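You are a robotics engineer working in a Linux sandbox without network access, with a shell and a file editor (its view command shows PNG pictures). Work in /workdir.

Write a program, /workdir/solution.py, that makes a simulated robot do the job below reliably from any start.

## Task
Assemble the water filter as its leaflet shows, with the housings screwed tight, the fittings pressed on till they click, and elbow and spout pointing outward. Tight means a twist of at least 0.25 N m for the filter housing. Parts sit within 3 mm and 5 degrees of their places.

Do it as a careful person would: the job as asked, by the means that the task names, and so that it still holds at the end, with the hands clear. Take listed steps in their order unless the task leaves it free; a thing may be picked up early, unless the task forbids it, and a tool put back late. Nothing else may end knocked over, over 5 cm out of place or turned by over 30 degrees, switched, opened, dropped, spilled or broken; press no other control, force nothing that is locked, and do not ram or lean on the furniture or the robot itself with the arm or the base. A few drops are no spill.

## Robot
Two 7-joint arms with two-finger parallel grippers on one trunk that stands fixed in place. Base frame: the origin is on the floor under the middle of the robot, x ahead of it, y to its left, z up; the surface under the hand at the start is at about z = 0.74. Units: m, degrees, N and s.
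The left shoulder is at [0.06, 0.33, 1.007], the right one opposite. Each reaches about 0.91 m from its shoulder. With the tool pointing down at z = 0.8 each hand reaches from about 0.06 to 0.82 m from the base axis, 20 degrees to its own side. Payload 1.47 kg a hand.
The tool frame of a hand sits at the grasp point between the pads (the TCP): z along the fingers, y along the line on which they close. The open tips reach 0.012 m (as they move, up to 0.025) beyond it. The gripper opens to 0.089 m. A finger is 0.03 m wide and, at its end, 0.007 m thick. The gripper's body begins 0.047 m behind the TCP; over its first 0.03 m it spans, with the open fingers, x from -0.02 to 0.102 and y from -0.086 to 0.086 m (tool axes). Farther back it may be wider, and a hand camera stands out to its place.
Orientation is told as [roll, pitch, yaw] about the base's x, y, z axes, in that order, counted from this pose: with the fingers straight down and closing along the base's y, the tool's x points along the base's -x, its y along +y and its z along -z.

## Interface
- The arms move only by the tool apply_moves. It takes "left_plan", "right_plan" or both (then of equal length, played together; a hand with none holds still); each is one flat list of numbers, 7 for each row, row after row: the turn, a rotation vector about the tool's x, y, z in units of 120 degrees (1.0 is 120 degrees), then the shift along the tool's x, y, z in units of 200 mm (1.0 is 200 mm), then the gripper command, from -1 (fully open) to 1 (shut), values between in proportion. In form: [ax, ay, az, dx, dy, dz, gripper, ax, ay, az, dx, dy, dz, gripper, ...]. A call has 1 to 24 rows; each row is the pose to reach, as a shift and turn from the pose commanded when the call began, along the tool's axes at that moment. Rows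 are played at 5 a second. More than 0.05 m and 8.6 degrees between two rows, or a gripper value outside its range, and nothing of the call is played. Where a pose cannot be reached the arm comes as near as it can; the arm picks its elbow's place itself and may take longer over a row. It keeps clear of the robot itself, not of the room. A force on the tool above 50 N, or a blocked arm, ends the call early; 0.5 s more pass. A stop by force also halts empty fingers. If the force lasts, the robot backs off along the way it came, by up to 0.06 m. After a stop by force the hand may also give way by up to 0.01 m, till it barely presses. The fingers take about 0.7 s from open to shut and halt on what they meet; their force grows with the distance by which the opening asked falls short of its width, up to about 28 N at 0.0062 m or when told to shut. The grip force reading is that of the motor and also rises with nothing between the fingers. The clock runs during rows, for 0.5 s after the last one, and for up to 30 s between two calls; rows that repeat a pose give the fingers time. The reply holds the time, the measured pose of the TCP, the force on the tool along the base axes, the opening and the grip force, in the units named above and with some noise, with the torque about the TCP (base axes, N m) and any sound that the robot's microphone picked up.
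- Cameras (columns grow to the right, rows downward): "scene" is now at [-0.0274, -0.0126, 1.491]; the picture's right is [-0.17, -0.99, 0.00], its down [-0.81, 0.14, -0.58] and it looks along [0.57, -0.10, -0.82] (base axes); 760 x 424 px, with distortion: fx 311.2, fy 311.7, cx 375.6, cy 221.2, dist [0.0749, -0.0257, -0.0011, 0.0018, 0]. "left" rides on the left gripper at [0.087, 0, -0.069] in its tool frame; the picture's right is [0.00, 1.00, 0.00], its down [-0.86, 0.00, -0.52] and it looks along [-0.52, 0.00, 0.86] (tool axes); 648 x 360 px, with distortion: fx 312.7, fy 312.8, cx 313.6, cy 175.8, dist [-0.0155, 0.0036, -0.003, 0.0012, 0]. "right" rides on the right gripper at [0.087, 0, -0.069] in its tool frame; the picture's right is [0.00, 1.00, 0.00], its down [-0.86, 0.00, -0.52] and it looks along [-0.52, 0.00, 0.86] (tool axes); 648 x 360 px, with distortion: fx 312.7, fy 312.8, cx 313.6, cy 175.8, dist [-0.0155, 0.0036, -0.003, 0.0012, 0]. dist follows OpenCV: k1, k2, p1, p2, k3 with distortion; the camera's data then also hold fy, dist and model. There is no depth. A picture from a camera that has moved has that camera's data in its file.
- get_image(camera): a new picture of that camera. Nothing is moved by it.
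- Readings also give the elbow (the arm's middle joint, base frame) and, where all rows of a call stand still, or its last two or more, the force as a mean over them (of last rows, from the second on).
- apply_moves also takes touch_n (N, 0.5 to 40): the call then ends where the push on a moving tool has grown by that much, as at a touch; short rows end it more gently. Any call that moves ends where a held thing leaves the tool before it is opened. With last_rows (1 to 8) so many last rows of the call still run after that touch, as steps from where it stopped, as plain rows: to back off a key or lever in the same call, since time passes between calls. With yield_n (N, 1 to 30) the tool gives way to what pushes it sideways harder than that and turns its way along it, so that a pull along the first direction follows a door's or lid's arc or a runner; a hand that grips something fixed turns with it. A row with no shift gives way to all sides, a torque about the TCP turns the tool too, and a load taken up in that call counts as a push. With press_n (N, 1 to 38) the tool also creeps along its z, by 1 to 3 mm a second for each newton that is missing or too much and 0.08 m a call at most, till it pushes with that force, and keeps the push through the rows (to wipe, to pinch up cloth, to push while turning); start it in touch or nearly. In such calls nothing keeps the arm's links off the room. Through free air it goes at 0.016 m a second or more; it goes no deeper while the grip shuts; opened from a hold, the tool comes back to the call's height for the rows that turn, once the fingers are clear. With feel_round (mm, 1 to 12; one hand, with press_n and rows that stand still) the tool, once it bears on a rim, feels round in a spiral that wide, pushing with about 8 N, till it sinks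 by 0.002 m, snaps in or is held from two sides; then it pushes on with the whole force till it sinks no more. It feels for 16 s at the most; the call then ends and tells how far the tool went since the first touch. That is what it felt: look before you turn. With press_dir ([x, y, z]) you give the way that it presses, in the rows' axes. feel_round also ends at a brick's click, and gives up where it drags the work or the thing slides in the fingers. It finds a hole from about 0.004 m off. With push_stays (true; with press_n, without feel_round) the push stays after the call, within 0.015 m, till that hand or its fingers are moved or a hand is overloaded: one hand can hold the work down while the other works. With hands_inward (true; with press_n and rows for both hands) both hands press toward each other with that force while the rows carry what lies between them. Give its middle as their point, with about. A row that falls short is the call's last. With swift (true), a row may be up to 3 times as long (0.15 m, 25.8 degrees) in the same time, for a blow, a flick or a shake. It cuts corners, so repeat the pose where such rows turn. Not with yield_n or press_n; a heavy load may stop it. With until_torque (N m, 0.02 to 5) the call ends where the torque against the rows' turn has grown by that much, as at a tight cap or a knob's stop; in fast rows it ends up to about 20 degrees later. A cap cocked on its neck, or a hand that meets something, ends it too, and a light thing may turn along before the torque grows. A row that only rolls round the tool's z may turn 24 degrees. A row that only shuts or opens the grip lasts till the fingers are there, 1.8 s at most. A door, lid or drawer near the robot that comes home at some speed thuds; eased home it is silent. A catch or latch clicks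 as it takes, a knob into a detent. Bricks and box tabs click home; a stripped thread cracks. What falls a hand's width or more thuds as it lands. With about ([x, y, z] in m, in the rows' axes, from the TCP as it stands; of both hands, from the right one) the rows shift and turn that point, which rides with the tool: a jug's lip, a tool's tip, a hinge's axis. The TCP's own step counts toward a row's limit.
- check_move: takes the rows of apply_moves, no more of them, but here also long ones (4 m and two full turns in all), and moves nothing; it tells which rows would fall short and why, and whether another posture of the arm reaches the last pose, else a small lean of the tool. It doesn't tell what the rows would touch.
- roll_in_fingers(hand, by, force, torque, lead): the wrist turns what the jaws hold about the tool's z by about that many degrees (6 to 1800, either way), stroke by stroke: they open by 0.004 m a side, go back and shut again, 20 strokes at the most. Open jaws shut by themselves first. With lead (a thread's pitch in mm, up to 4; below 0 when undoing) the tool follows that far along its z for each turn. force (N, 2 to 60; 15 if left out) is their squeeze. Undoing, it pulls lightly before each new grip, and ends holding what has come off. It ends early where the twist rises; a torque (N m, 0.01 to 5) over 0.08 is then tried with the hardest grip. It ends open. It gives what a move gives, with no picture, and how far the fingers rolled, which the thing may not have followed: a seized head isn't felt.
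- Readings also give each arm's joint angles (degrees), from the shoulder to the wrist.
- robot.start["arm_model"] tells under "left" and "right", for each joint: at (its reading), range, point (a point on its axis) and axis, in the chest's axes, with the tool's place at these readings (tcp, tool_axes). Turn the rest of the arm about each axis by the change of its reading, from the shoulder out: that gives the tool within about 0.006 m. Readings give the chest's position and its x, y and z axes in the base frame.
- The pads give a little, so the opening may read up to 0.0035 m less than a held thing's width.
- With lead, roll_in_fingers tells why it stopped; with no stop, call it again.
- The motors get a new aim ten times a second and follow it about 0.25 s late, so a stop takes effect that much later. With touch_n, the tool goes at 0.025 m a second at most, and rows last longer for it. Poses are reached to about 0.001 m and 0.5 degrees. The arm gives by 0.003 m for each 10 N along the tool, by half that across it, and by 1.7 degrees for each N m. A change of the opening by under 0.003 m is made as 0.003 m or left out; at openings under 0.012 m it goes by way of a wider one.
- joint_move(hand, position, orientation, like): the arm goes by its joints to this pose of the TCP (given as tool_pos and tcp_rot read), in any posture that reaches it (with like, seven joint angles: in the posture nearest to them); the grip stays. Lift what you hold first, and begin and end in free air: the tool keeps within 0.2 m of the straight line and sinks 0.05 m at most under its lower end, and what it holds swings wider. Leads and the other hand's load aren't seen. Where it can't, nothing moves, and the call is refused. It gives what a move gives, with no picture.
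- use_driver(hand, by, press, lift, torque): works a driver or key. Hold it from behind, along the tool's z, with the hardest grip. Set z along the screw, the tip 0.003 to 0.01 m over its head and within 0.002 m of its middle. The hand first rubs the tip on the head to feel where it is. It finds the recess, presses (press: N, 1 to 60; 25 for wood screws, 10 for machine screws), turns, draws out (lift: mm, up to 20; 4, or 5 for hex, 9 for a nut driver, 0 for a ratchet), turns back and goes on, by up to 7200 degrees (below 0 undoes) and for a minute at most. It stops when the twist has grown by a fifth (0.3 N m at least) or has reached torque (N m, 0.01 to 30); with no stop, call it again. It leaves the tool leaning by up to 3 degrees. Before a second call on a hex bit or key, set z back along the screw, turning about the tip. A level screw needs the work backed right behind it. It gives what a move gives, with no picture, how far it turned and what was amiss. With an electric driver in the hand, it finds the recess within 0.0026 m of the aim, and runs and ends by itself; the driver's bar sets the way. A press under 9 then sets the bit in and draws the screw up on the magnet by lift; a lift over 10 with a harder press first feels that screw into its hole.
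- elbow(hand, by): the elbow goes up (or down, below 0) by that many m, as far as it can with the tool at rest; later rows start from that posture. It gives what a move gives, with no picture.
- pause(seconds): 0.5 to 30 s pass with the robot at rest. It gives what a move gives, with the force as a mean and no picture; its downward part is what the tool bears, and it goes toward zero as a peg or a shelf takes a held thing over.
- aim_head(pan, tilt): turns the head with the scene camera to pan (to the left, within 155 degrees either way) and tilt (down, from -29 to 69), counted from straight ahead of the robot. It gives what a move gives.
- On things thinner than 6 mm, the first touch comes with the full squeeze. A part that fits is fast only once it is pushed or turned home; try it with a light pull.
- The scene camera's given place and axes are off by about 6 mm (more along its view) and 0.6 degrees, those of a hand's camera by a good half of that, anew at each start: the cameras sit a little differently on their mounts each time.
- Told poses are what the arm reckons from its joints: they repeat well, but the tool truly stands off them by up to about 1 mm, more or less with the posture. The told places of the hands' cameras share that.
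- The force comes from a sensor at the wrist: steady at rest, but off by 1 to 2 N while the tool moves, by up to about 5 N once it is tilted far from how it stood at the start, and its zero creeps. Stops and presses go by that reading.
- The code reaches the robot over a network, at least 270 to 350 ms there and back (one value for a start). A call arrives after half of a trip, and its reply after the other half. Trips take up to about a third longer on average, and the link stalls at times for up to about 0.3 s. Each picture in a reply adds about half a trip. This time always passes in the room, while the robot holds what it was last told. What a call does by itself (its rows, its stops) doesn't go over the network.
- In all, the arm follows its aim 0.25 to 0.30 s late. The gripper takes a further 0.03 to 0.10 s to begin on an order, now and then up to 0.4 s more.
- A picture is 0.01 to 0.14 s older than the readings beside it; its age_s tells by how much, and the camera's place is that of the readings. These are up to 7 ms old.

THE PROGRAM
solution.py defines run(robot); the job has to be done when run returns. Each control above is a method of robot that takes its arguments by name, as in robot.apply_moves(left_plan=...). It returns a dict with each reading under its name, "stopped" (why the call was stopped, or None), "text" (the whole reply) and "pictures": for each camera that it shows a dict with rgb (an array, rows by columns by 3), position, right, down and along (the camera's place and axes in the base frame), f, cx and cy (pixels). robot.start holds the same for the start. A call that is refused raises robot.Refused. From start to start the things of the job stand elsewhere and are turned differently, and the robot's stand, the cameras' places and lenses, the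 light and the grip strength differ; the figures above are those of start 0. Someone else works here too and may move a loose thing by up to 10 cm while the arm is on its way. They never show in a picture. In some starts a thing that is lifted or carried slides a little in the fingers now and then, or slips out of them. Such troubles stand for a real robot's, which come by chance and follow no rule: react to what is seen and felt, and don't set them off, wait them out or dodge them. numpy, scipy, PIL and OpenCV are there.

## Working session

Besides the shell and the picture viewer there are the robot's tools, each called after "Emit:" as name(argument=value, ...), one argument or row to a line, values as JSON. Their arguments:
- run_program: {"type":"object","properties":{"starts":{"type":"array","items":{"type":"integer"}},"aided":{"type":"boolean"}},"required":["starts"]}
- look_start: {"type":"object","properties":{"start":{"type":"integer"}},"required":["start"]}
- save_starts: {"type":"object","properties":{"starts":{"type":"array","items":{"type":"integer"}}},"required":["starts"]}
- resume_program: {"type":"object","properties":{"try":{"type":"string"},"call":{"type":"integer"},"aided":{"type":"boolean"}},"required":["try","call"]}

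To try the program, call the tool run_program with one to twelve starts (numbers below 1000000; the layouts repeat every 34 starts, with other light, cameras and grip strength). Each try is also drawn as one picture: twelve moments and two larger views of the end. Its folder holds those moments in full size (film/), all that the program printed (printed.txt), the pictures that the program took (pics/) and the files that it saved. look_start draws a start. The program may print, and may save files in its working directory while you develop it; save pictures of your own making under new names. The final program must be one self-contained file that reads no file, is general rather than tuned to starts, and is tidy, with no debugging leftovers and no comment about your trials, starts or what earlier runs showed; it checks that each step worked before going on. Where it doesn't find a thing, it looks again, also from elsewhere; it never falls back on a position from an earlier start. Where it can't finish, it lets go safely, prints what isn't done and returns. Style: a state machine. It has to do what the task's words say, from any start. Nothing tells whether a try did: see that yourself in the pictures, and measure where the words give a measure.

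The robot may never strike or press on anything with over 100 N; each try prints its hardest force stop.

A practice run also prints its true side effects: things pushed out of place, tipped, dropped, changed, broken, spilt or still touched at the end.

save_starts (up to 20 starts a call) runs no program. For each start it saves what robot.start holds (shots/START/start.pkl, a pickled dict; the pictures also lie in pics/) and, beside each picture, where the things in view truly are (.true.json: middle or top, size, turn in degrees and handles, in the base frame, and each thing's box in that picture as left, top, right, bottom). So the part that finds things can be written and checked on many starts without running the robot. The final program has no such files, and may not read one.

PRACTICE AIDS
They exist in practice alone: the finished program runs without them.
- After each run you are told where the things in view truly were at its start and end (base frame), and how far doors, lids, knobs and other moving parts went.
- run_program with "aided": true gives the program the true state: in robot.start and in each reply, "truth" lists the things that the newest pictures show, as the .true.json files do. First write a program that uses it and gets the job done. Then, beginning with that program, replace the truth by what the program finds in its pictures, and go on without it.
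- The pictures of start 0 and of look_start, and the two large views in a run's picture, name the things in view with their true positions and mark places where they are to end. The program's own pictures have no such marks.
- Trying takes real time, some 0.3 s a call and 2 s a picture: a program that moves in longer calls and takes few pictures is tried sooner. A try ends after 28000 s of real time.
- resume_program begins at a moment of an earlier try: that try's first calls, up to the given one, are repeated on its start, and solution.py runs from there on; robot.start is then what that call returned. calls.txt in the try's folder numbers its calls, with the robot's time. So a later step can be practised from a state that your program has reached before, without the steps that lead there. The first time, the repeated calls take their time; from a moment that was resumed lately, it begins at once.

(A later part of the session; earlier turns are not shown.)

```bash
cd /workdir && cat src/50_sight*
```

```text
# --------------------------------------------------------------------------------------------
# Finding things: a search over coloured regions, then a fit to the edges
# --------------------------------------------------------------------------------------------

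PAINTS = ["elsewhere", "wood", "teal", "paper", "chrome", "glass", "white", "black", "grey", "orange", "red", "green", "blue"]
REST_TILTS = {"ring": (0,), "plug": (0, 42, 126, 180), "gauge": (0, 66, 90, 180), "knob": (0, 90, 180), "spout": (90,)}
SIDED = ("elbow", "spout", *FURNISHINGS)
FACING = ("leaflet", "ring board", "spout board")
CARTRIDGES = ("sediment", "carbon", "resin")
TWO_ENDED = ("ring", *CARTRIDGES)
TWO_FACED = {"base": 2, "knob": 0, "plug": 0, "housing": 0}  # easily mistaken for themselves, turned about this axis


def nudged(poses, steps, pivots):
    """Poses shifted and turned about pivots by steps of (x, y, z, rotation vector)."""
    return frame(origin=pivots + steps[..., :3]) @ spin(steps[..., 3:]) @ frame(origin=-pivots) @ poses


def find_table(views):
    """The near right and far left corners of the wooden top."""
    xs, ys = np.arange(100, 1400, 5), np.arange(-1100, 1000, 5)
    floor, votes = grid(xs, ys, [TABLE]), 0
    for view in views:
        pixels = view.project(floor)
        wood = np.maximum(view.likeness["wood"], view.likeness["teal"] - 0.05) > np.maximum(view.likeliest - 0.1, 1)
        seen = view.shows(pixels) & ~view.fingers.hides(view.eye, floor) & (norm(floor - view.eye) < 1000)
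        votes = votes + seen * np.where(view.look_up(wood, pixels), 1, -0.7)
    wood = ndimage.binary_opening(votes.reshape(len(xs), len(ys)) > 0.9, iterations=2)
    corners = []
    for places, counts, size in zip((xs, ys), (wood.sum(1), wood.sum(0)), TABLE_SIZE):
        edge = np.convolve(np.minimum(counts, 30) - 8, np.ones(size // 5), "valid")
        corners.append(places[np.argmax(edge)] + np.array([0.0, size]))
    return np.transpose(corners)


def drawing(view, body, grow=0):
    """A body as the view would show it, in numbers of PAINTS."""
    def layer(solid):
        return max(solid.half) < 100, -norm(point_of(body.pose, solid.pose[:3, 3]) - view.eye)

    drawn = np.zeros(view.rgb.shape[:2], np.uint8)
    for solid in sorted(body.solids, key=layer):
        view.paint(drawn, moved(body.pose, hull(solid)), PAINTS.index(solid.colour), grow * (solid.colour != "teal"))
        if body.kind == "ring":
            view.paint(drawn, moved(body.pose @ solid.pose, circle(24) * (solid.bore - 1.5 * grow)), 0)
    return drawn


class Evidence:
    """How strongly the pixels of a view speak for each colour, beyond what known things explain."""

    def __init__(self, view, table, bodies):
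        self.view, self.maps = view, {}
        self.expected = np.zeros(view.rgb.shape[:2], np.uint8)
        view.paint(self.expected, grid(np.linspace(*table[:, 0], 30), np.linspace(*table[:, 1], 30), [TABLE]), 1)
        for body in sorted(bodies, key=lambda body: (body.kind not in FURNISHINGS, -norm(body.centre - view.eye))):
            drawn = drawing(view, body, 2)
            np.copyto(self.expected, drawn, where=drawn > 0)
        self.cover = self.expected > PAINTS.index("teal")
        self.blind = drawing(view, view.fingers, 3) > 0

    def likeness(self, colour):
        known = self.view.likeness
        if colour == "glass":
            return np.max([known["glass on teal"], known["glass on wood"], known["blue"]], 0).astype(np.float32)
        return known["white" if colour == "paper" else colour].astype(np.float32)

    def background(self):
        """The log-likelihood of each pixel if it shows what is expected there."""
        if "background" not in self.maps:
            anything = self.view.likeliest
            loose = {"elsewhere": 0.3, "paper": 1.5, "chrome": 0, "glass": 0}
            layers = [anything - loose[name] if name in loose else self.likeness(name) for name in PAINTS]
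            for name in ("paper", "white"):
                layers[PAINTS.index(name)] = np.maximum(self.likeness("white"), anything - 1.5)
            self.maps["background"] = np.take_along_axis(np.array(layers), self.expected[None], 0)[0]
        return self.maps["background"]

    def of(self, colour):
        """A map from -1 (this colour is not here) to 1 (it is here, and nothing known explains it)."""
        if colour not in self.maps:
            if colour == "chrome":
                odds = np.where((self.expected == 0) | self.cover, 0, np.clip(3 - self.background(), -0.4, 2))
            else:
                odds = self.likeness(colour) - np.maximum(self.background(), self.view.likeliest - 2.5)
            odds = np.clip(odds / 2.5, np.where(self.cover, -0.2, -0.5 if colour == "paper" else -1), 1)
            odds = cv2.GaussianBlur(np.where(self.blind, 0, odds).astype(np.float32), (0, 0), 0.8)
            odds[[0, -1]], odds[:, [0, -1]] = 0, 0
            self.maps[colour] = odds
        return self.maps[colour]


def probes(body, count):
    """Points spread over the outside of a body, by colour."""
    spread = {}
    for solid in (solid for solid in body.solids if solid.half[0] * max(solid.half) > 25):
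        points = skin(solid, body.reach / 14)
        spread.setdefault(solid.colour, []).append(points[body.gap(moved(body.pose, points)) > -0.05])
    spread = {colour: np.vstack(points) for colour, points in spread.items()}
    total = sum(np.sqrt(len(points)) for points in spread.values())
    return {colour: points[np.random.default_rng(0).permutation(len(points))[:int(count * np.sqrt(len(points)) / total)]]
            for colour, points in spread.items()}


def region_score(points, poses, evidence):
    """For each pose, the mean evidence under the probe points, summed over the views."""
    score = np.zeros(len(poses))
    for colour, local in points.items():
        placed = moved(poses, local).astype(np.float32)
        for item in evidence:
            score += item.view.look_up(item.of(colour), item.view.project(placed)).sum(1)
    return score / sum(map(len, points.values()))


def coloured_places(body, evidence, table, count):
    """Clouds of points in space at which the views agree on a body's main colour, best first."""
    step, colour = 5.0, body.solids[0].colour
    corner = np.r_[table[0] - 30, TABLE + 3]
    size = np.int32(np.r_[np.minimum(table[1], (1050, 800)) + 30 - corner[:2], 165] / step)
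    votes, seen = np.zeros((2, *size[::-1]), np.float32)
    for item in evidence:
        lens = item.view.camera.matrix @ inverse(item.view.pose)[:3]
        weight = np.float32(~item.blind * np.where(item.cover, 0.35, 1))
        layers = np.dstack([item.of(colour) * weight, weight])
        for level in range(size[2]):
            plane = lens @ np.transpose([(step, 0, 0, 0), (0, step, 0, 0), (*(corner + level * step * Z), 1)])
            warped = cv2.warpPerspective(layers, plane, size[:2], flags=cv2.INTER_LINEAR | cv2.WARP_INVERSE_MAP)
            warped[np.add.outer(plane[2, 1] * np.arange(size[1]), plane[2, 0] * np.arange(size[0])) + plane[2, 2] < 30] = 0
            votes[level] += warped[..., 0]
            seen[level] += warped[..., 1]
    agreement = (votes / (seen + 1.5)).T
    blur = np.sort(body.solids[0].half)[1] / 2.5 / step
    density, places = ndimage.gaussian_filter(np.maximum(agreement, 0) ** 2, blur, mode="constant"), []
    cells = np.argwhere(agreement > 0.1)
    while len(places) < count and len(cells):
        distance = norm(cells - cells[np.argmax(density[tuple(cells.T)])]) * step
        cloud = cells[distance < 0.8 * body.reach]
        cloud = cloud[agreement[tuple(cloud.T)] > 0.6 * agreement[tuple(cloud.T)].max()]
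        places.append(corner + step * cloud)
        cells = cells[distance > max(body.reach * 0.9, 30)]
    return places


def guesses(body, spots, rng, count, known):
    """Random poses of a body that put its first solid on one of the spots.  If the body is only
    free to lie flat, they are poses in which it can rest on the ground there."""
    rotation = turn(Z, rng.uniform(-1, 1, count) * (35 if body.kind in FACING else 180))
    if body.kind in FURNISHINGS:
        return frame(rotation[:, :3, :3], rng.choice(spots, count))
    askew = rng.random((2, count)) < 0.5 * body.freedom[2]
    lean = np.where(askew[0], np.degrees(np.arccos(rng.uniform(-1, 1, count))), rng.choice(REST_TILTS.get(body.kind, (0, 90, 90)), count))
    roll = np.where(askew[1], rng.uniform(0, 360, count), rng.choice((-90, 90), count))
    rotation = (rotation @ turn(Y, lean) @ turn(Z, roll))[:, :3, :3]
    anchors = rng.choice(skin(body.solids[0], body.reach / 10), count)
    poses = frame(rotation, rng.choice(spots, count) - np.einsum("nij,nj->ni", rotation, anchors))
    if body.freedom[2]:
        return poses
    lowest = moved(poses, np.vstack([hull(solid) for solid in body.solids]))[..., 2].min(1)
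    return raised(poses, ground_under(point_of(poses, body.middle), known) - lowest)


def distinct(body, poses, scores, count, apart):
    """The best of some poses that differ from each other in place or bearing."""
    marks = moved(poses, body.middle + body.reach * np.array([Z, -Z, X if body.kind in SIDED else 0 * X]))
    chosen, left = [], np.argsort(-scores)
    while len(left) and len(chosen) < count:
        chosen.append(left[0])
        left = left[norm(marks[left] - marks[left[0]]).max(1) > apart]
    return poses[chosen], scores[chosen]


def climb(body, poses, evidence, rng, points=90, start=0.25, end=0.012, tries=24):
    """Lets each pose wander toward better agreement with the coloured regions."""
    points = probes(body, points)
    scale = body.freedom * np.repeat([body.reach, 57], 3)
    for size in np.geomspace(start, end, 14):
        steps = rng.normal(size=(len(poses), tries, 6)) * scale * size * (rng.random((len(poses), tries, 6)) < 0.6)
        steps[:, 0] = 0
        trials = nudged(poses[:, None], steps, point_of(poses, body.middle)[:, None])
        lowest = moved(trials, np.vstack(list(points.values())))[..., 2].min(-1) - TABLE
        scores = region_score(points, trials.reshape(-1, 4, 4), evidence).reshape(lowest.shape)
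        scores -= 0.1 * np.maximum(-1 - lowest, 0) + 0.005 * np.maximum(lowest - 16, 0)
        if body.kind in FACING:
            scores -= np.abs(heading(trials)) > 35
        poses, scores = trials[np.arange(len(poses)), scores.argmax(1)], scores.max(1)
    return poses, scores


def outline_in_view(body, view, others):
    """The points of a body's outline that a view shows, their pixels and directions in the picture,
    and the zoom: close up, where a pixel is finer than the shapes are known, several count as one."""
    eye, grain = point_of(inverse(body.pose), view.eye), norm(body.centre - view.eye) / view.camera.matrix[0, 0]
    zoom = max(1, 0.65 / grain)
    pieces = [outline(solid, eye, 4 * grain * zoom) for solid in body.solids]
    local, ways = (np.vstack(part) for part in zip(*pieces))
    points = moved(body.pose, local)
    pixels = view.project(points)
    along = view.project(moved(body.pose, local + ways)) - pixels
    keep = view.shows(pixels, 4) & (norm(along) > 0.1) & (points[:, 2] > TABLE - 1)
    sight = unit(body.centre - view.eye)
    nearby = [other for other in others if norm(np.cross(sight, other.centre - view.eye)) < other.reach + 1.3 * body.reach]
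    for other in (body, view.fingers, *nearby):
        keep[keep] = ~other.hides(view.eye, points[keep])
    return local[keep], pixels[keep], unit(along[keep]), zoom


def edge_profiles(body, view, others, span):
    """The visible outline points of a body, their pixels and normals in the picture, and the
    strength of the edges found along these normals, in steps of half a pixel."""
    local, pixels, along, zoom = outline_in_view(body, view, others)
    if len(local) == 0:
        return None
    normals = along[:, ::-1] * (1, -1)
    line = pixels[:, None] + normals[:, None] * zoom * np.arange(-span - 1, span + 1.1, 0.5)[:, None]
    tones = sum(cv2.remap(view.smooth, (line + aside * along[:, None]).astype(np.float32), None, cv2.INTER_LINEAR,
                          borderMode=cv2.BORDER_REPLICATE) for aside in (-1.2, 0, 1.2)) / 3
    return local, pixels, normals / zoom, norm(tones[:, 3:-1] - tones[:, 1:-3])


def nearest_edges(strength, expected):
    """The offset of the edge next to the expected one in each profile, and the trust it deserves."""
    rows, offsets = np.arange(len(strength)), (np.arange(strength.shape[1]) - strength.shape[1] // 2) / 2
    peaks = (strength[:, 1:-1] >= strength[:, :-2]) & (strength[:, 1:-1] > strength[:, 2:])
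    column = np.argmax(peaks * strength[:, 1:-1] * np.exp(-((offsets[1:-1] - expected[:, None]) / 1.6) ** 2), 1) + 1
    before, top, after = (strength[rows, column + i] for i in (-1, 0, 1))
    between = np.clip(0.25 * (after - before) / np.maximum(2 * top - before - after, 1e-6), -0.5, 0.5)
    return offsets[column] + between, peaks[rows, column - 1] * top ** 2 / (top ** 2 + 0.35 ** 2)


def fit_edges(body, views, others, spread, spans, pivot=None, weight=150):
    """Moves a body, by about `spread` along and about the axes of a pivot frame, until its outline
    lies on the edges in the views.  Returns the share of the outline that found an edge."""
    pivot = frame(origin=body.centre) if pivot is None else pivot
    start, axes, rng = body.pose, pivot[:3, :3], np.random.default_rng(0)
    values, support = np.zeros(6), 0.0

    def pose_at(values):
        return nudged(start, ((values * spread).reshape(values.shape[:-1] + (2, 3)) @ axes.T).reshape(values.shape), pivot[:3, 3])

    for span in spans:
        strengths, slopes = [], []
        for view in views:
            found = edge_profiles(body, view, others, span)
            if found:
                local, pixels, normals, strength = found
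                shifted = view.project(moved(pose_at(values + 0.01 * np.eye(6)), local))
                slopes.append(np.sum((shifted - pixels) * normals, -1).T / 0.01)
                strengths.append(strength)
        if sum(map(len, strengths)) < 12:
            return 0.0
        strength, slope, step = np.vstack(strengths), np.vstack(slopes), np.zeros(6)
        if span > 3:
            some = rng.permutation(len(slope))[:700]
            merit = np.pad(strength / (strength + 0.5), ((0, 0), (1, 1)), constant_values=0.2)
            for size in np.geomspace(1, 0.04, 10):
                trials = step + size * rng.normal(size=(300, 6)) * (np.arange(300) > 0)[:, None]
                columns = np.clip(np.rint(2 * (trials @ slope[some].T + span)) + 1, 0, merit.shape[1] - 1).astype(int)
                step = trials[np.argmax(merit[some, columns].mean(1) - 0.002 * np.sum((values + trials) ** 2, 1))]
        target, trust = nearest_edges(strength, slope @ step)
        step += robust_step(slope, target - slope @ step, trust * min(1, weight / len(slope)), values + step)
        values = values + step
        body.pose, support = pose_at(values), np.mean(trust * (np.abs(slope @ step - target) < 0.9))
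    return support


def colour_match(body, evidence):
    """How well the colours inside a body's outline suit it: the mean evidence, and its sum over
    the views with the area counted in squares of the body's reach."""
    total, area = 0.0, 1e-3
    for item in evidence:
        drawn = drawing(item.view, body)
        scale = (item.view.camera.matrix[0, 0] * body.reach / norm(body.centre - item.view.eye)) ** 2
        for colour in {solid.colour for solid in body.solids}:
            total += item.of(colour)[drawn == PAINTS.index(colour)].sum() / scale
        area += np.count_nonzero(drawn[~item.blind]) / scale
    return total / area, total


def ground_under(points, bodies):
    """The height of the table, the boards or the base under each point."""
    sky = points.mean(0) + 1e6 * Z
    tops = [sky[2] - ray_entry(solid, body.pose, sky, unit(points - sky))
            for body in bodies if body.kind in FURNISHINGS[1:] for solid in body.solids]
    return np.max([np.full(len(points), TABLE), *tops], 0)


def stood_up(body, end, others):
    """The body exactly on end, with its axis up or down, or None if nothing is there to carry it."""
    pose = turned_about(body.pose, swing(body.pose[:3, 2], end * Z), point_of(body.pose, body.solids[0].pose[:3, 3]))
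    points = moved(pose, body.skin)
    rises = np.round(ground_under(points, others) - points[:, 2], 1)
    rises, votes = np.unique(rises[(np.abs(rises) < 8) & body.faces(-end)], return_counts=True)
    return body.at(raised(pose, rises[np.argmax(votes)]), FLAT) if len(rises) else None


Sighting = namedtuple("Sighting", "merit match support body")


def sighting(body, evidence, others, spans=(5, 3, 2)):
    """Fits a body to the edges and tells how well it then agrees with the views."""
    spread = (6, 6, 6, 2, 2, 2) if body.kind in FURNISHINGS else np.repeat([3, np.clip(200 / body.reach, 4, 10)], 3)
    support = fit_edges(body, [item.view for item in evidence], others, body.freedom * spread, spans)
    match, total = colour_match(body, evidence)
    sunk = max(0, TABLE - 1.5 - body.bottom) if body.kind not in FURNISHINGS else 0
    merit = (total / len(evidence) + 0.3) * support ** 1.5 * (1 if body.freedom[2] else 1.15) / (1 + 0.15 * sunk)
    return Sighting(merit, match, support, body)


def best_sighting(shape, poses, evidence, others):
    """The best fit that starts from one of these poses, from the same turned over, or on end."""
    def best(bodies, count=1, spans=(5, 3, 2)):
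        return sorted((sighting(body, evidence, others, spans) for body in bodies if body), key=lambda one: -one.merit)[:count]

    kind = shape.kind
    found = best([shape.at(pose) for pose in poses], 3, (10, 5, 3) if kind in FURNISHINGS else (5, 3))
    first = found[0].body
    again = [one.body for one in found]
    if kind in TWO_FACED:
        again.append(shape.at(turned_about(first.pose, turn(first.pose[:3, TWO_FACED[kind]], 180), first.centre)))
    if kind not in FURNISHINGS:
        again += [stood_up(first, end, others) for end in (1, -1) if end > 0 or kind not in TWO_ENDED]
    return best(again)[0]


def clearness(view, body, others):
    """How well a view shows the place of a body: 1 for a free view from 400 mm."""
    marks = body.centre + 0.5 * body.reach * np.array([X, -X, Y, -Y, Z])
    framed = view.shows(view.project(marks)) & ~view.fingers.hides(view.eye, marks)
    hidden = np.any([other.hides(view.eye, marks) for other in others] or [False], 0)
    return np.mean(framed * np.where(hidden, 0.3, 1)) * (400 / max(norm(body.centre - view.eye), 330)) ** 2


def coverage(body, views, others):
    return sum(clearness(view, body, others) for view in views)


def best_views(evidence, body, others, count=5):
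    worth = np.array([clearness(item.view, body, others) for item in evidence])
    return [evidence[number] for number in np.argsort(-worth)[:count] if worth[number] > 0.1]


def search_furnishing(body, evidence, table, known):
    """The likeliest sighting of one of the large things."""
    rng = np.random.default_rng(0)
    poses = guesses(body, grid(np.arange(table[0, 0], 1050, 10), np.arange(*table[:, 1], 10), [TABLE]), rng, 5000, known)
    poses, _ = distinct(body, poses, region_score(probes(body, 40), poses, evidence), 40, 0.5 * body.reach)
    poses, _ = distinct(body, *climb(body, poses, evidence, rng), 6, 0.5 * body.reach)
    return best_sighting(body, climb(body, poses, evidence, rng, 900, 0.08, 0.005, 12)[0], evidence, known)


def search_place(kind, spots, evidence, known):
    """The likeliest sighting of a part at a cloud of points that have its colour."""
    rng, body = np.random.default_rng(0), Body(kind, np.eye(4))
    body.pose = frame(origin=spots.mean(0) - body.middle)
    evidence = best_views(evidence, body, known)
    if not evidence:
        return Sighting(0, 0, 0, body)
    starts = []
    for shape, count in ((body.at(body.pose, FLAT), 5), (body, 7)):
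        poses = guesses(shape, spots, rng, 1800, known)
        poses, _ = distinct(shape, poses, region_score(probes(shape, 40), poses, evidence), 4 * count, 0.4 * body.reach)
        starts += list(distinct(shape, *climb(shape, poses, evidence, rng), count, 0.3 * body.reach)[0])
    return best_sighting(body, starts, evidence, known)


def search_holder(board, evidence, known):
    """The likeliest sighting of the spout standing in its holder."""
    body = Body("spout", board.pose @ SPOUT_HOLDER)
    evidence = best_views(evidence, body, [], 6)
    poses = body.pose @ turn(Z, np.arange(0, 360, 3))
    poses, _ = distinct(body, poses, region_score(probes(body, 300), poses, evidence), 5, 15)
    return max((sighting(Body("spout", pose, freedom=np.array([0.5, 0.5, 0.05, 0.3, 0.3, 1])), evidence, known)
                for pose in poses), key=lambda one: one.merit)
```

```bash
cd /workdir && cat src/55_scene* src/60_grasps*
```

```text
# --------------------------------------------------------------------------------------------
# The model of the table
# --------------------------------------------------------------------------------------------

# What there is, in the order in which it is best looked for, and the edge support that proves it.
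STOCK = {"base": (1, 0.37), "leaflet": (1, 0.33), "spout board": (1, 0.33), "ring board": (1, 0.33),
         "ring": (3, 0.6), "plug": (3, 0.56), "resin": (1, 0.6), "sediment": (1, 0.62), "carbon": (1, 0.58),
         "spout": (1, 0.3), "housing": (3, 0.34), "knob": (1, 0.64), "gauge": (1, 0.66), "elbow": (1, 0.6)}


class Scene:
    """Where everything is.  `mounted` holds the parts on the base with their poses on it, and
    `held` the part in a hand.  `hints` are places where missing things may be, and a base that
    is missing stays an obstacle as a `ghost`."""

    def __init__(self, table):
        self.table, self.bodies, self.mounted, self.held = table, [], {}, None
        self.hints, self.ghosts = {}, []

    def all_of(self, kind):
        return [body for body in self.bodies if body.kind == kind]

    def loose(self):
        return [body for body in self.without(*self.mounted) if body.kind not in FURNISHINGS]

    def without(self, *bodies):
        """What stands on the table, but for some bodies."""
        gone = (self.held, *bodies, *(() if self.all_of("base") else self.mounted))
        return [body for body in self.bodies if body not in gone]

    def obstacles(self):
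        return [*self.without(), *self.ghosts]

    def missing(self):
        return [kind for kind, (count, _) in STOCK.items() if len(self.all_of(kind)) < count]

    @property
    def base(self):
        return self.all_of("base")[0]

    def assembly(self, pose, *but):
        """The base at some pose with the parts on it, as one body."""
        return Body("base", pose, SHAPES["base"] + [solid._replace(pose=seat @ solid.pose) for body, seat in self.mounted.items()
                                                    for solid in body.solids if body not in but])

    def move_base(self, pose):
        self.base.pose = shift(*pose[:2, 3], TABLE) @ turn(Z, heading(pose))
        for body, seat in self.mounted.items():
            body.pose = self.base.pose @ seat

    def mount(self, body, seat):
        self.mounted[body], body.pose, body.freedom = seat, self.base.pose @ seat, FLAT

    def unmount(self, body):
        self.mounted.pop(body, None)
        body.freedom = FREE

    def lose(self, body):
        """Takes a thing that is not where it was thought to be out of the model."""
        if body.kind == "base":
            self.ghosts = [self.assembly(body.pose)]
        self.bodies.remove(body)
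        self.mounted.pop(body, None)
        self.hints[body.kind] = [body.centre]

    def evidence(self, views, *unknown):
        return [Evidence(view, self.table, self.without(*unknown)) for view in views]

    def could_rest(self, body):
        """Whether a thing has room where it is sighted, and something to rest on."""
        points = moved(body.pose, body.skin)
        gaps = [other.gap(points) for other in self.without() if other.kind != "leaflet"]
        return all(np.mean(gap < -4) < 0.15 for gap in gaps) and np.min([points[:, 2] - TABLE, *gaps]) < 10

    def sightings(self, kind, views):
        """Sightings of a thing of this kind that is not in the model yet, likeliest first."""
        evidence, known = self.evidence(views), self.without()
        if kind in FURNISHINGS:
            shape = self.assembly(np.eye(4)) if kind == "base" else Body(kind.replace("ring", "spout"), np.eye(4))
            yield search_furnishing(shape, evidence, self.table, known)
            return
        if kind == "spout" and self.all_of("spout board"):
            yield search_holder(self.all_of("spout board")[0], evidence, known)
        for spots in coloured_places(Body(kind, np.eye(4)), evidence, self.table, 5):
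            yield search_place(kind, spots, evidence, known)

    def add(self, body):
        if body.kind in FURNISHINGS:
            on_left = "board" in body.kind and body.centre[1] > np.mean(self.table[:, 1])
            body = Body("ring board" if on_left else body.kind, body.pose)
        if body.kind == "ring" and tilt(body.pose) > 90:
            body.pose = turned_about(body.pose, turn(body.pose[:3, 0], 180), body.centre)
        self.bodies.append(body)
        if body.kind == "base":
            self.ghosts = []
            self.move_base(body.pose)

    def find(self, kind, views):
        """Adds one more thing of a kind, if the views show it.  Otherwise notes the best hints."""
        doubtful = []
        for found in self.sightings(kind, views):
            seen_enough = kind in FURNISHINGS or coverage(found.body, views, self.without()) > 1.5
            if found.support > STOCK[kind][1] and found.match > 0.2 and seen_enough and self.could_rest(found.body):
                self.add(found.body)
                return True
            doubtful.append((found.match * found.support, found.body.centre))
        self.hints[kind] = [centre for worth, centre in sorted(doubtful, key=lambda one: -one[0]) if worth > 0.08]
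        return False

    def take_stock(self, views):
        """Looks for what is missing; each find explains some pixels and so helps the next."""
        tried = {}
        while todo := [kind for kind in self.missing() if tried.get(kind) != len(self.bodies)]:
            kind = min(todo, key=lambda kind: kind in tried and kind not in FURNISHINGS or tried.get(kind, 0) / 100)
            if not self.find(kind, views):
                tried[kind] = len(self.bodies)

    def confirm(self, body, view, freedom, mishaps=()):
        """Fits a part to a close view, from its pose and from what some mishaps would make of that.
        False if the view does not show it near its place."""
        evidence, others = self.evidence([view], body), self.without(body)
        found = max((sighting(body.at(body.pose @ change, freedom), evidence, others, (5, 3, 2) if len(mishaps) else (9, 4, 2))
                     for change in (np.eye(4), *mishaps)), key=lambda one: one.support + 0.25 * one.match)
        there = found.support > 0.72 * STOCK[body.kind][1] and found.match > -0.15
        if there:
            body.pose = found.body.pose
        return there

    def vanished(self, view):
        """The loose parts whose places a view shows well, but empty."""
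        return [body for body in self.loose() if clearness(view, body, self.without(body)) > 1.3 and body.kind != "spout"
                and colour_match(body, self.evidence([view], body))[0] < -0.3]

    def sight_base(self, view, seat, *but):
        """Fits the base to a close view of a seat.  Returns the base's pose as the view shows it,
        which shares the camera's errors with all else in that view, or None if it is not there."""
        whole = self.assembly(self.base.pose, *but)
        others = [*self.without(self.base, *self.mounted), *but]
        if len(outline_in_view(whole, view, others)[0]) < 40:
            return whole.pose
        before = (whole.pose @ seat)[:3, 3]
        if fit_edges(whole, [view], others, (3, 3, 1, 0.25, 0.25, 1), (9, 4, 2), frame(origin=before)) < 0.36:
            return None
        seen = (whole.pose @ seat)[:3, 3]
        ray = unit(seen - view.eye)
        level = seen + ray * (before[2] - seen[2]) * ray[2] / max(ray[2] ** 2, 0.15)
        self.move_base(frame(origin=level) @ turn(Z, heading(whole.pose)) @ frame(origin=-seat[:3, 3]))
        return whole.pose

    def sight_held(self, view, tool, in_hand):
        """Fits the held part to a view from its hand.  Returns its pose in the hand, or None, and
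        whether it has slid from where it was thought to be."""
        grip = tool @ shift(z=tip_depth(view.opening) - 8)
        loose = 3.0 * np.abs(in_hand[:3, 2]) * (self.held.kind == "elbow") + 2.0 * X * (self.held.kind == "ring")

        def fit(swung, spread, spans):
            trial = self.held.at(grip @ turn(Y, swung) @ inverse(grip) @ tool @ in_hand)
            return fit_edges(trial, [view], [], spread + np.r_[0, 0, 0, loose], spans, grip, 12), inverse(tool) @ trial.pose

        firm = fit(0, (1.5, 0.7, 1.2, 0.7, 1.5, 0.7), (5, 3, 2))
        slid = fit(0, (6, 0.8, 6, 1.5, 8, 1.5), (16, 6, 3))
        if max(firm[0], slid[0]) < 0.5:
            slid = max(slid, *(fit(swung, (6, 0.8, 6, 1.5, 8, 1.5), (16, 6, 3)) for swung in (-60, -40, -20, 20, 40, 60)),
                       key=lambda one: one[0])
        has_slid = slid[0] > firm[0] + 0.06
        support, pose = slid if has_slid else firm
        return pose if support > 0.36 else None, has_slid

    def free_places(self, body, stance):
        """Poses of a part in a stance on level ground all over the work's part of the table, by
        spot and heading, and the room around the part in each."""
        corner = np.array([self.table[0, 0], self.table[:, 1].mean() - 600])
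        cells = grid(corner[0] + np.arange(0, 550, 5), corner[1] + np.arange(0, 1200, 5), [TABLE])
        ground = ground_under(cells, self.obstacles()).reshape(110, 240)
        taken = (ground > TABLE + 10) | (np.abs(cells[:, 1] - self.table[:, 1].mean()) > np.ptp(self.table[:, 1]) / 2 - 20).reshape(110, 240)
        taken[[0, -1]], taken[:, [0, -1]] = True, True

        def cell_of(points):
            return tuple(np.moveaxis(np.clip(np.rint((points[..., :2] - corner) / 5), 0, (109, 239)).astype(int), -1, 0))

        for other in self.without(body):
            points = moved(other.pose, other.skin)
            taken[cell_of(points[points[:, 2] > TABLE + (10 if other.kind in FURNISHINGS else 0)])] = True
        spots = cells.reshape(110, 240, 3)[8:-8:4, 8:-8:4].reshape(-1, 3)
        footprint = moved(stance, body.skin[::len(body.skin) // 40 | 1]) * 1.15
        under = cell_of(spots[:, None, None] + footprint)
        room = np.where(np.ptp(ground[under], axis=-1) < 0.5, 5 * ndimage.distance_transform_edt(~taken)[under].min(-1), 0)
        spots[:, 2] = ground[cell_of(spots)]
        return frame(origin=spots[:, None]) @ stance, room


# --------------------------------------------------------------------------------------------
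# Ways to hold each part, and the places where the parts belong
# --------------------------------------------------------------------------------------------

# A hold is a line on the part that comes between the pads.  `sides` are the turns of the tool, from
# pointing down the part's axis, at which the pads fit it.  A round part needs just one of them.
Hold = namedtuple("Hold", "start end width sides cost")
Grasp = namedtuple("Grasp", "tool width opening cost")  # the tool's pose in the frame of the part

ROUND, FLANKS, FRONTS, ENDS = turn(Z, [0]), turn(Z, [0, 180]), turn(Z, [90, 270]), turn(X, [90, 270])
CARTRIDGE_HOLDS = [Hold((0, 0, 0), (0, 0, 100), 37.6, ROUND, 0)]
HOLDS = {
    "sediment": CARTRIDGE_HOLDS, "carbon": CARTRIDGE_HOLDS, "resin": CARTRIDGE_HOLDS,
    "plug": [Hold((0, 0, 16.2), (0, 0, 30), 15.5, ROUND, 0), Hold((0, 0, 11), (0, 0, 17), 35.4, ROUND, 2)],
    "housing": [Hold((0, 0, 95), (0, 0, 116), 56, ROUND, 0), Hold((0, 0, 15), (0, 0, 93), 52, ROUND, 1)],
    "gauge": [Hold((0, 0, 21), (0, 0, 34), 34, ROUND, 0)],
    "knob": [Hold((0, 0, 0), (0, 0, 24), 27.5, ROUND, 0)],
    "elbow": [Hold((0, 0, 0), (0, 0, 32), 20, FLANKS, 0), Hold((12, 0, 16), (12, 0, 30), 44, FRONTS, 0.5),
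              Hold((-8, 0, 16), (8, 0, 16), 32, ENDS, 1)],
    "spout": [Hold((0, 0, 112), (6, 0, 156), 12, FLANKS, 0), Hold((0, 0, 35), (0, 0, 125), 12, FLANKS, 1.5),
              Hold((0, 0, 35), (0, 0, 125), 12, FRONTS, 1.5)],
}


@dataclass(eq=False)
class Step:
    """A part of the leaflet's stage, and its pose on the base.  The hand stops at some heights
    over that pose to look, and may let go where no more than `slack` is left to drop."""
    stage: int
    kind: str
    seat: np.ndarray
    stops: tuple
    slack: float = 0.0


STEPS = [
    *[Step(2, "ring", shift(*at, BASE_TOP), (46, 30), 21) for at in COLLARS],
    *[Step(3, kind, shift(*at, BASE_TOP), (50, 32)) for kind, at in zip(CARTRIDGES, COLLARS)],
    *[Step(4, "plug", shift(*at, BASE_TOP + 88), (36, 18), 4) for at in COLLARS],
    *[Step(5, "housing", shift(*at, BASE_TOP + 11), (125, 20)) for at in COLLARS],
    *[Step(6, kind, shift(*STUDS[kind], BASE_TOP), (38, 20)) for kind in ("gauge", "knob")],
    Step(7, "elbow", shift(*STUDS["elbow"], BASE_TOP) @ turn(Z, 180), (38, 20)),
    Step(7, "spout", shift(*STUDS["spout"], BASE_TOP), (38, 20)),
]
FITTINGS = tuple(STUDS)
THREAD_DEPTH, THREAD_PITCH = 6.0, 2.0
TAMP_OPENING, TAMP_DRAG = 49, 6.0
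RING_CAUGHT = [turn(Z, azimuth) @ shift(z=13.5) @ turn(X, lean) @ shift(z=-2.7) for azimuth in range(0, 360, 60) for lean in (13.5, 23)]


def ring_grasps():
    """The soft ring is taken by its wall, so that it stays round.  The hand may lean outward
    about the edge of the inner finger."""
    tool = shift(y=4.6, z=tip_depth(9)) @ TOOL_DOWN
    return [Grasp(shift(y=18.4, z=1) @ turn(X, -lean) @ tool @ turn(Z, roll), 9, opening, cost + lean / 16)
            for lean in (0, 8, 16) for roll in (0, 180) for opening, cost in ((18, 0), (15, 1))]


@functools.cache
def grasps_of(kind):
    """All grasps that put enough of a hold between the pads and leave the rest of the part free."""
    if kind == "ring":
        return ring_grasps()
    body, found = Body(kind, np.eye(4)), []
    points = np.vstack([skin(solid, 3) for solid in body.solids])
    for hold in HOLDS[kind]:
        length, tip = int(norm(np.subtract(hold.end, hold.start))), tip_depth(hold.width)
        line = np.linspace(hold.start, hold.end, length + 1)
        anchors = line[[length // 2]] if length < 25 else line[np.linspace(8, length - 8, 1 + length // 16).astype(int)]
        for anchor, side, lean, across, depth in itertools.product(anchors, hold.sides, range(-165, 181, 15),
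                                                                   (0, -6, 6, -11, 11), (1.5, 4, 7, 11, 17)):
            tool = frame(origin=anchor) @ side @ turn(Y, lean) @ TOOL_DOWN @ shift(-across, 0, depth - tip)
            x, _, z = moved(inverse(tool), line).T
            contact = np.count_nonzero((np.abs(x) < 13.5) & (z < tip - 1.5) & (z > tip - 34))
            x, y, z = moved(inverse(tool), points).T
            fouled = np.any((np.abs(x) < 16.5) & (z < tip + 1.5) & (np.abs(y) > hold.width / 2 + 0.6))
            if contact > 5 and not fouled and body.ball_gaps(placed_balls(tool, palm_balls(hold.width + 6)), 1).min() > 0:
                cost = hold.cost + 14 / min(contact, 26) + abs(across) / 16 + 1.5 / depth
                found += [Grasp(tool, hold.width, hold.width + 20, cost), Grasp(tool, hold.width, hold.width + 10, cost + 1)]
    return found


def seat_spins(kind):
    """The turns in which a part may go to its place."""
    spins = turn(Z, np.zeros(1) if kind in SIDED else np.arange(0, 360, 15))
    if kind in CARTRIDGES:
        return np.concatenate([spins, spins @ shift(z=2 * Body(kind, np.eye(4)).middle[2]) @ turn(X, 180)])
    return spins


def stances(body):
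    """The ways in which a part can rest, the most upright first, each as a stack of poses that
    differ in heading, with the part's middle over the origin and its lowest point at zero."""
    for lean in sorted({lean for lean in REST_TILTS.get(body.kind, (0, 90)) if lean <= 90}):
        rolls = (0,) if lean == 0 else (90, 270) if body.kind in SIDED else (0, 180)
        poses = turn(Y, lean) @ turn(Z, rolls) @ frame(origin=-body.middle)
        if lean == 0 and body.kind in CARTRIDGES:
            poses = np.concatenate([poses, turn(X, 180) @ poses])
        poses = raised(poses, -moved(poses, body.skin)[..., 2].min(1))
        yield (turn(Z, np.arange(0, 360, 30))[:, None] @ poses).reshape(-1, 4, 4)


def rest_slack(kind):
    """How far over the table a part may be when the fingers that set it down touch first."""
    return 8.0 if kind == "ring" else 1.5


def load_balls(kind, in_hand):
    """A held part as balls in the frame of the tool."""
    return balls(moved(in_hand, np.vstack([skin(solid, 12) for solid in SHAPES[kind]])), 2)
```

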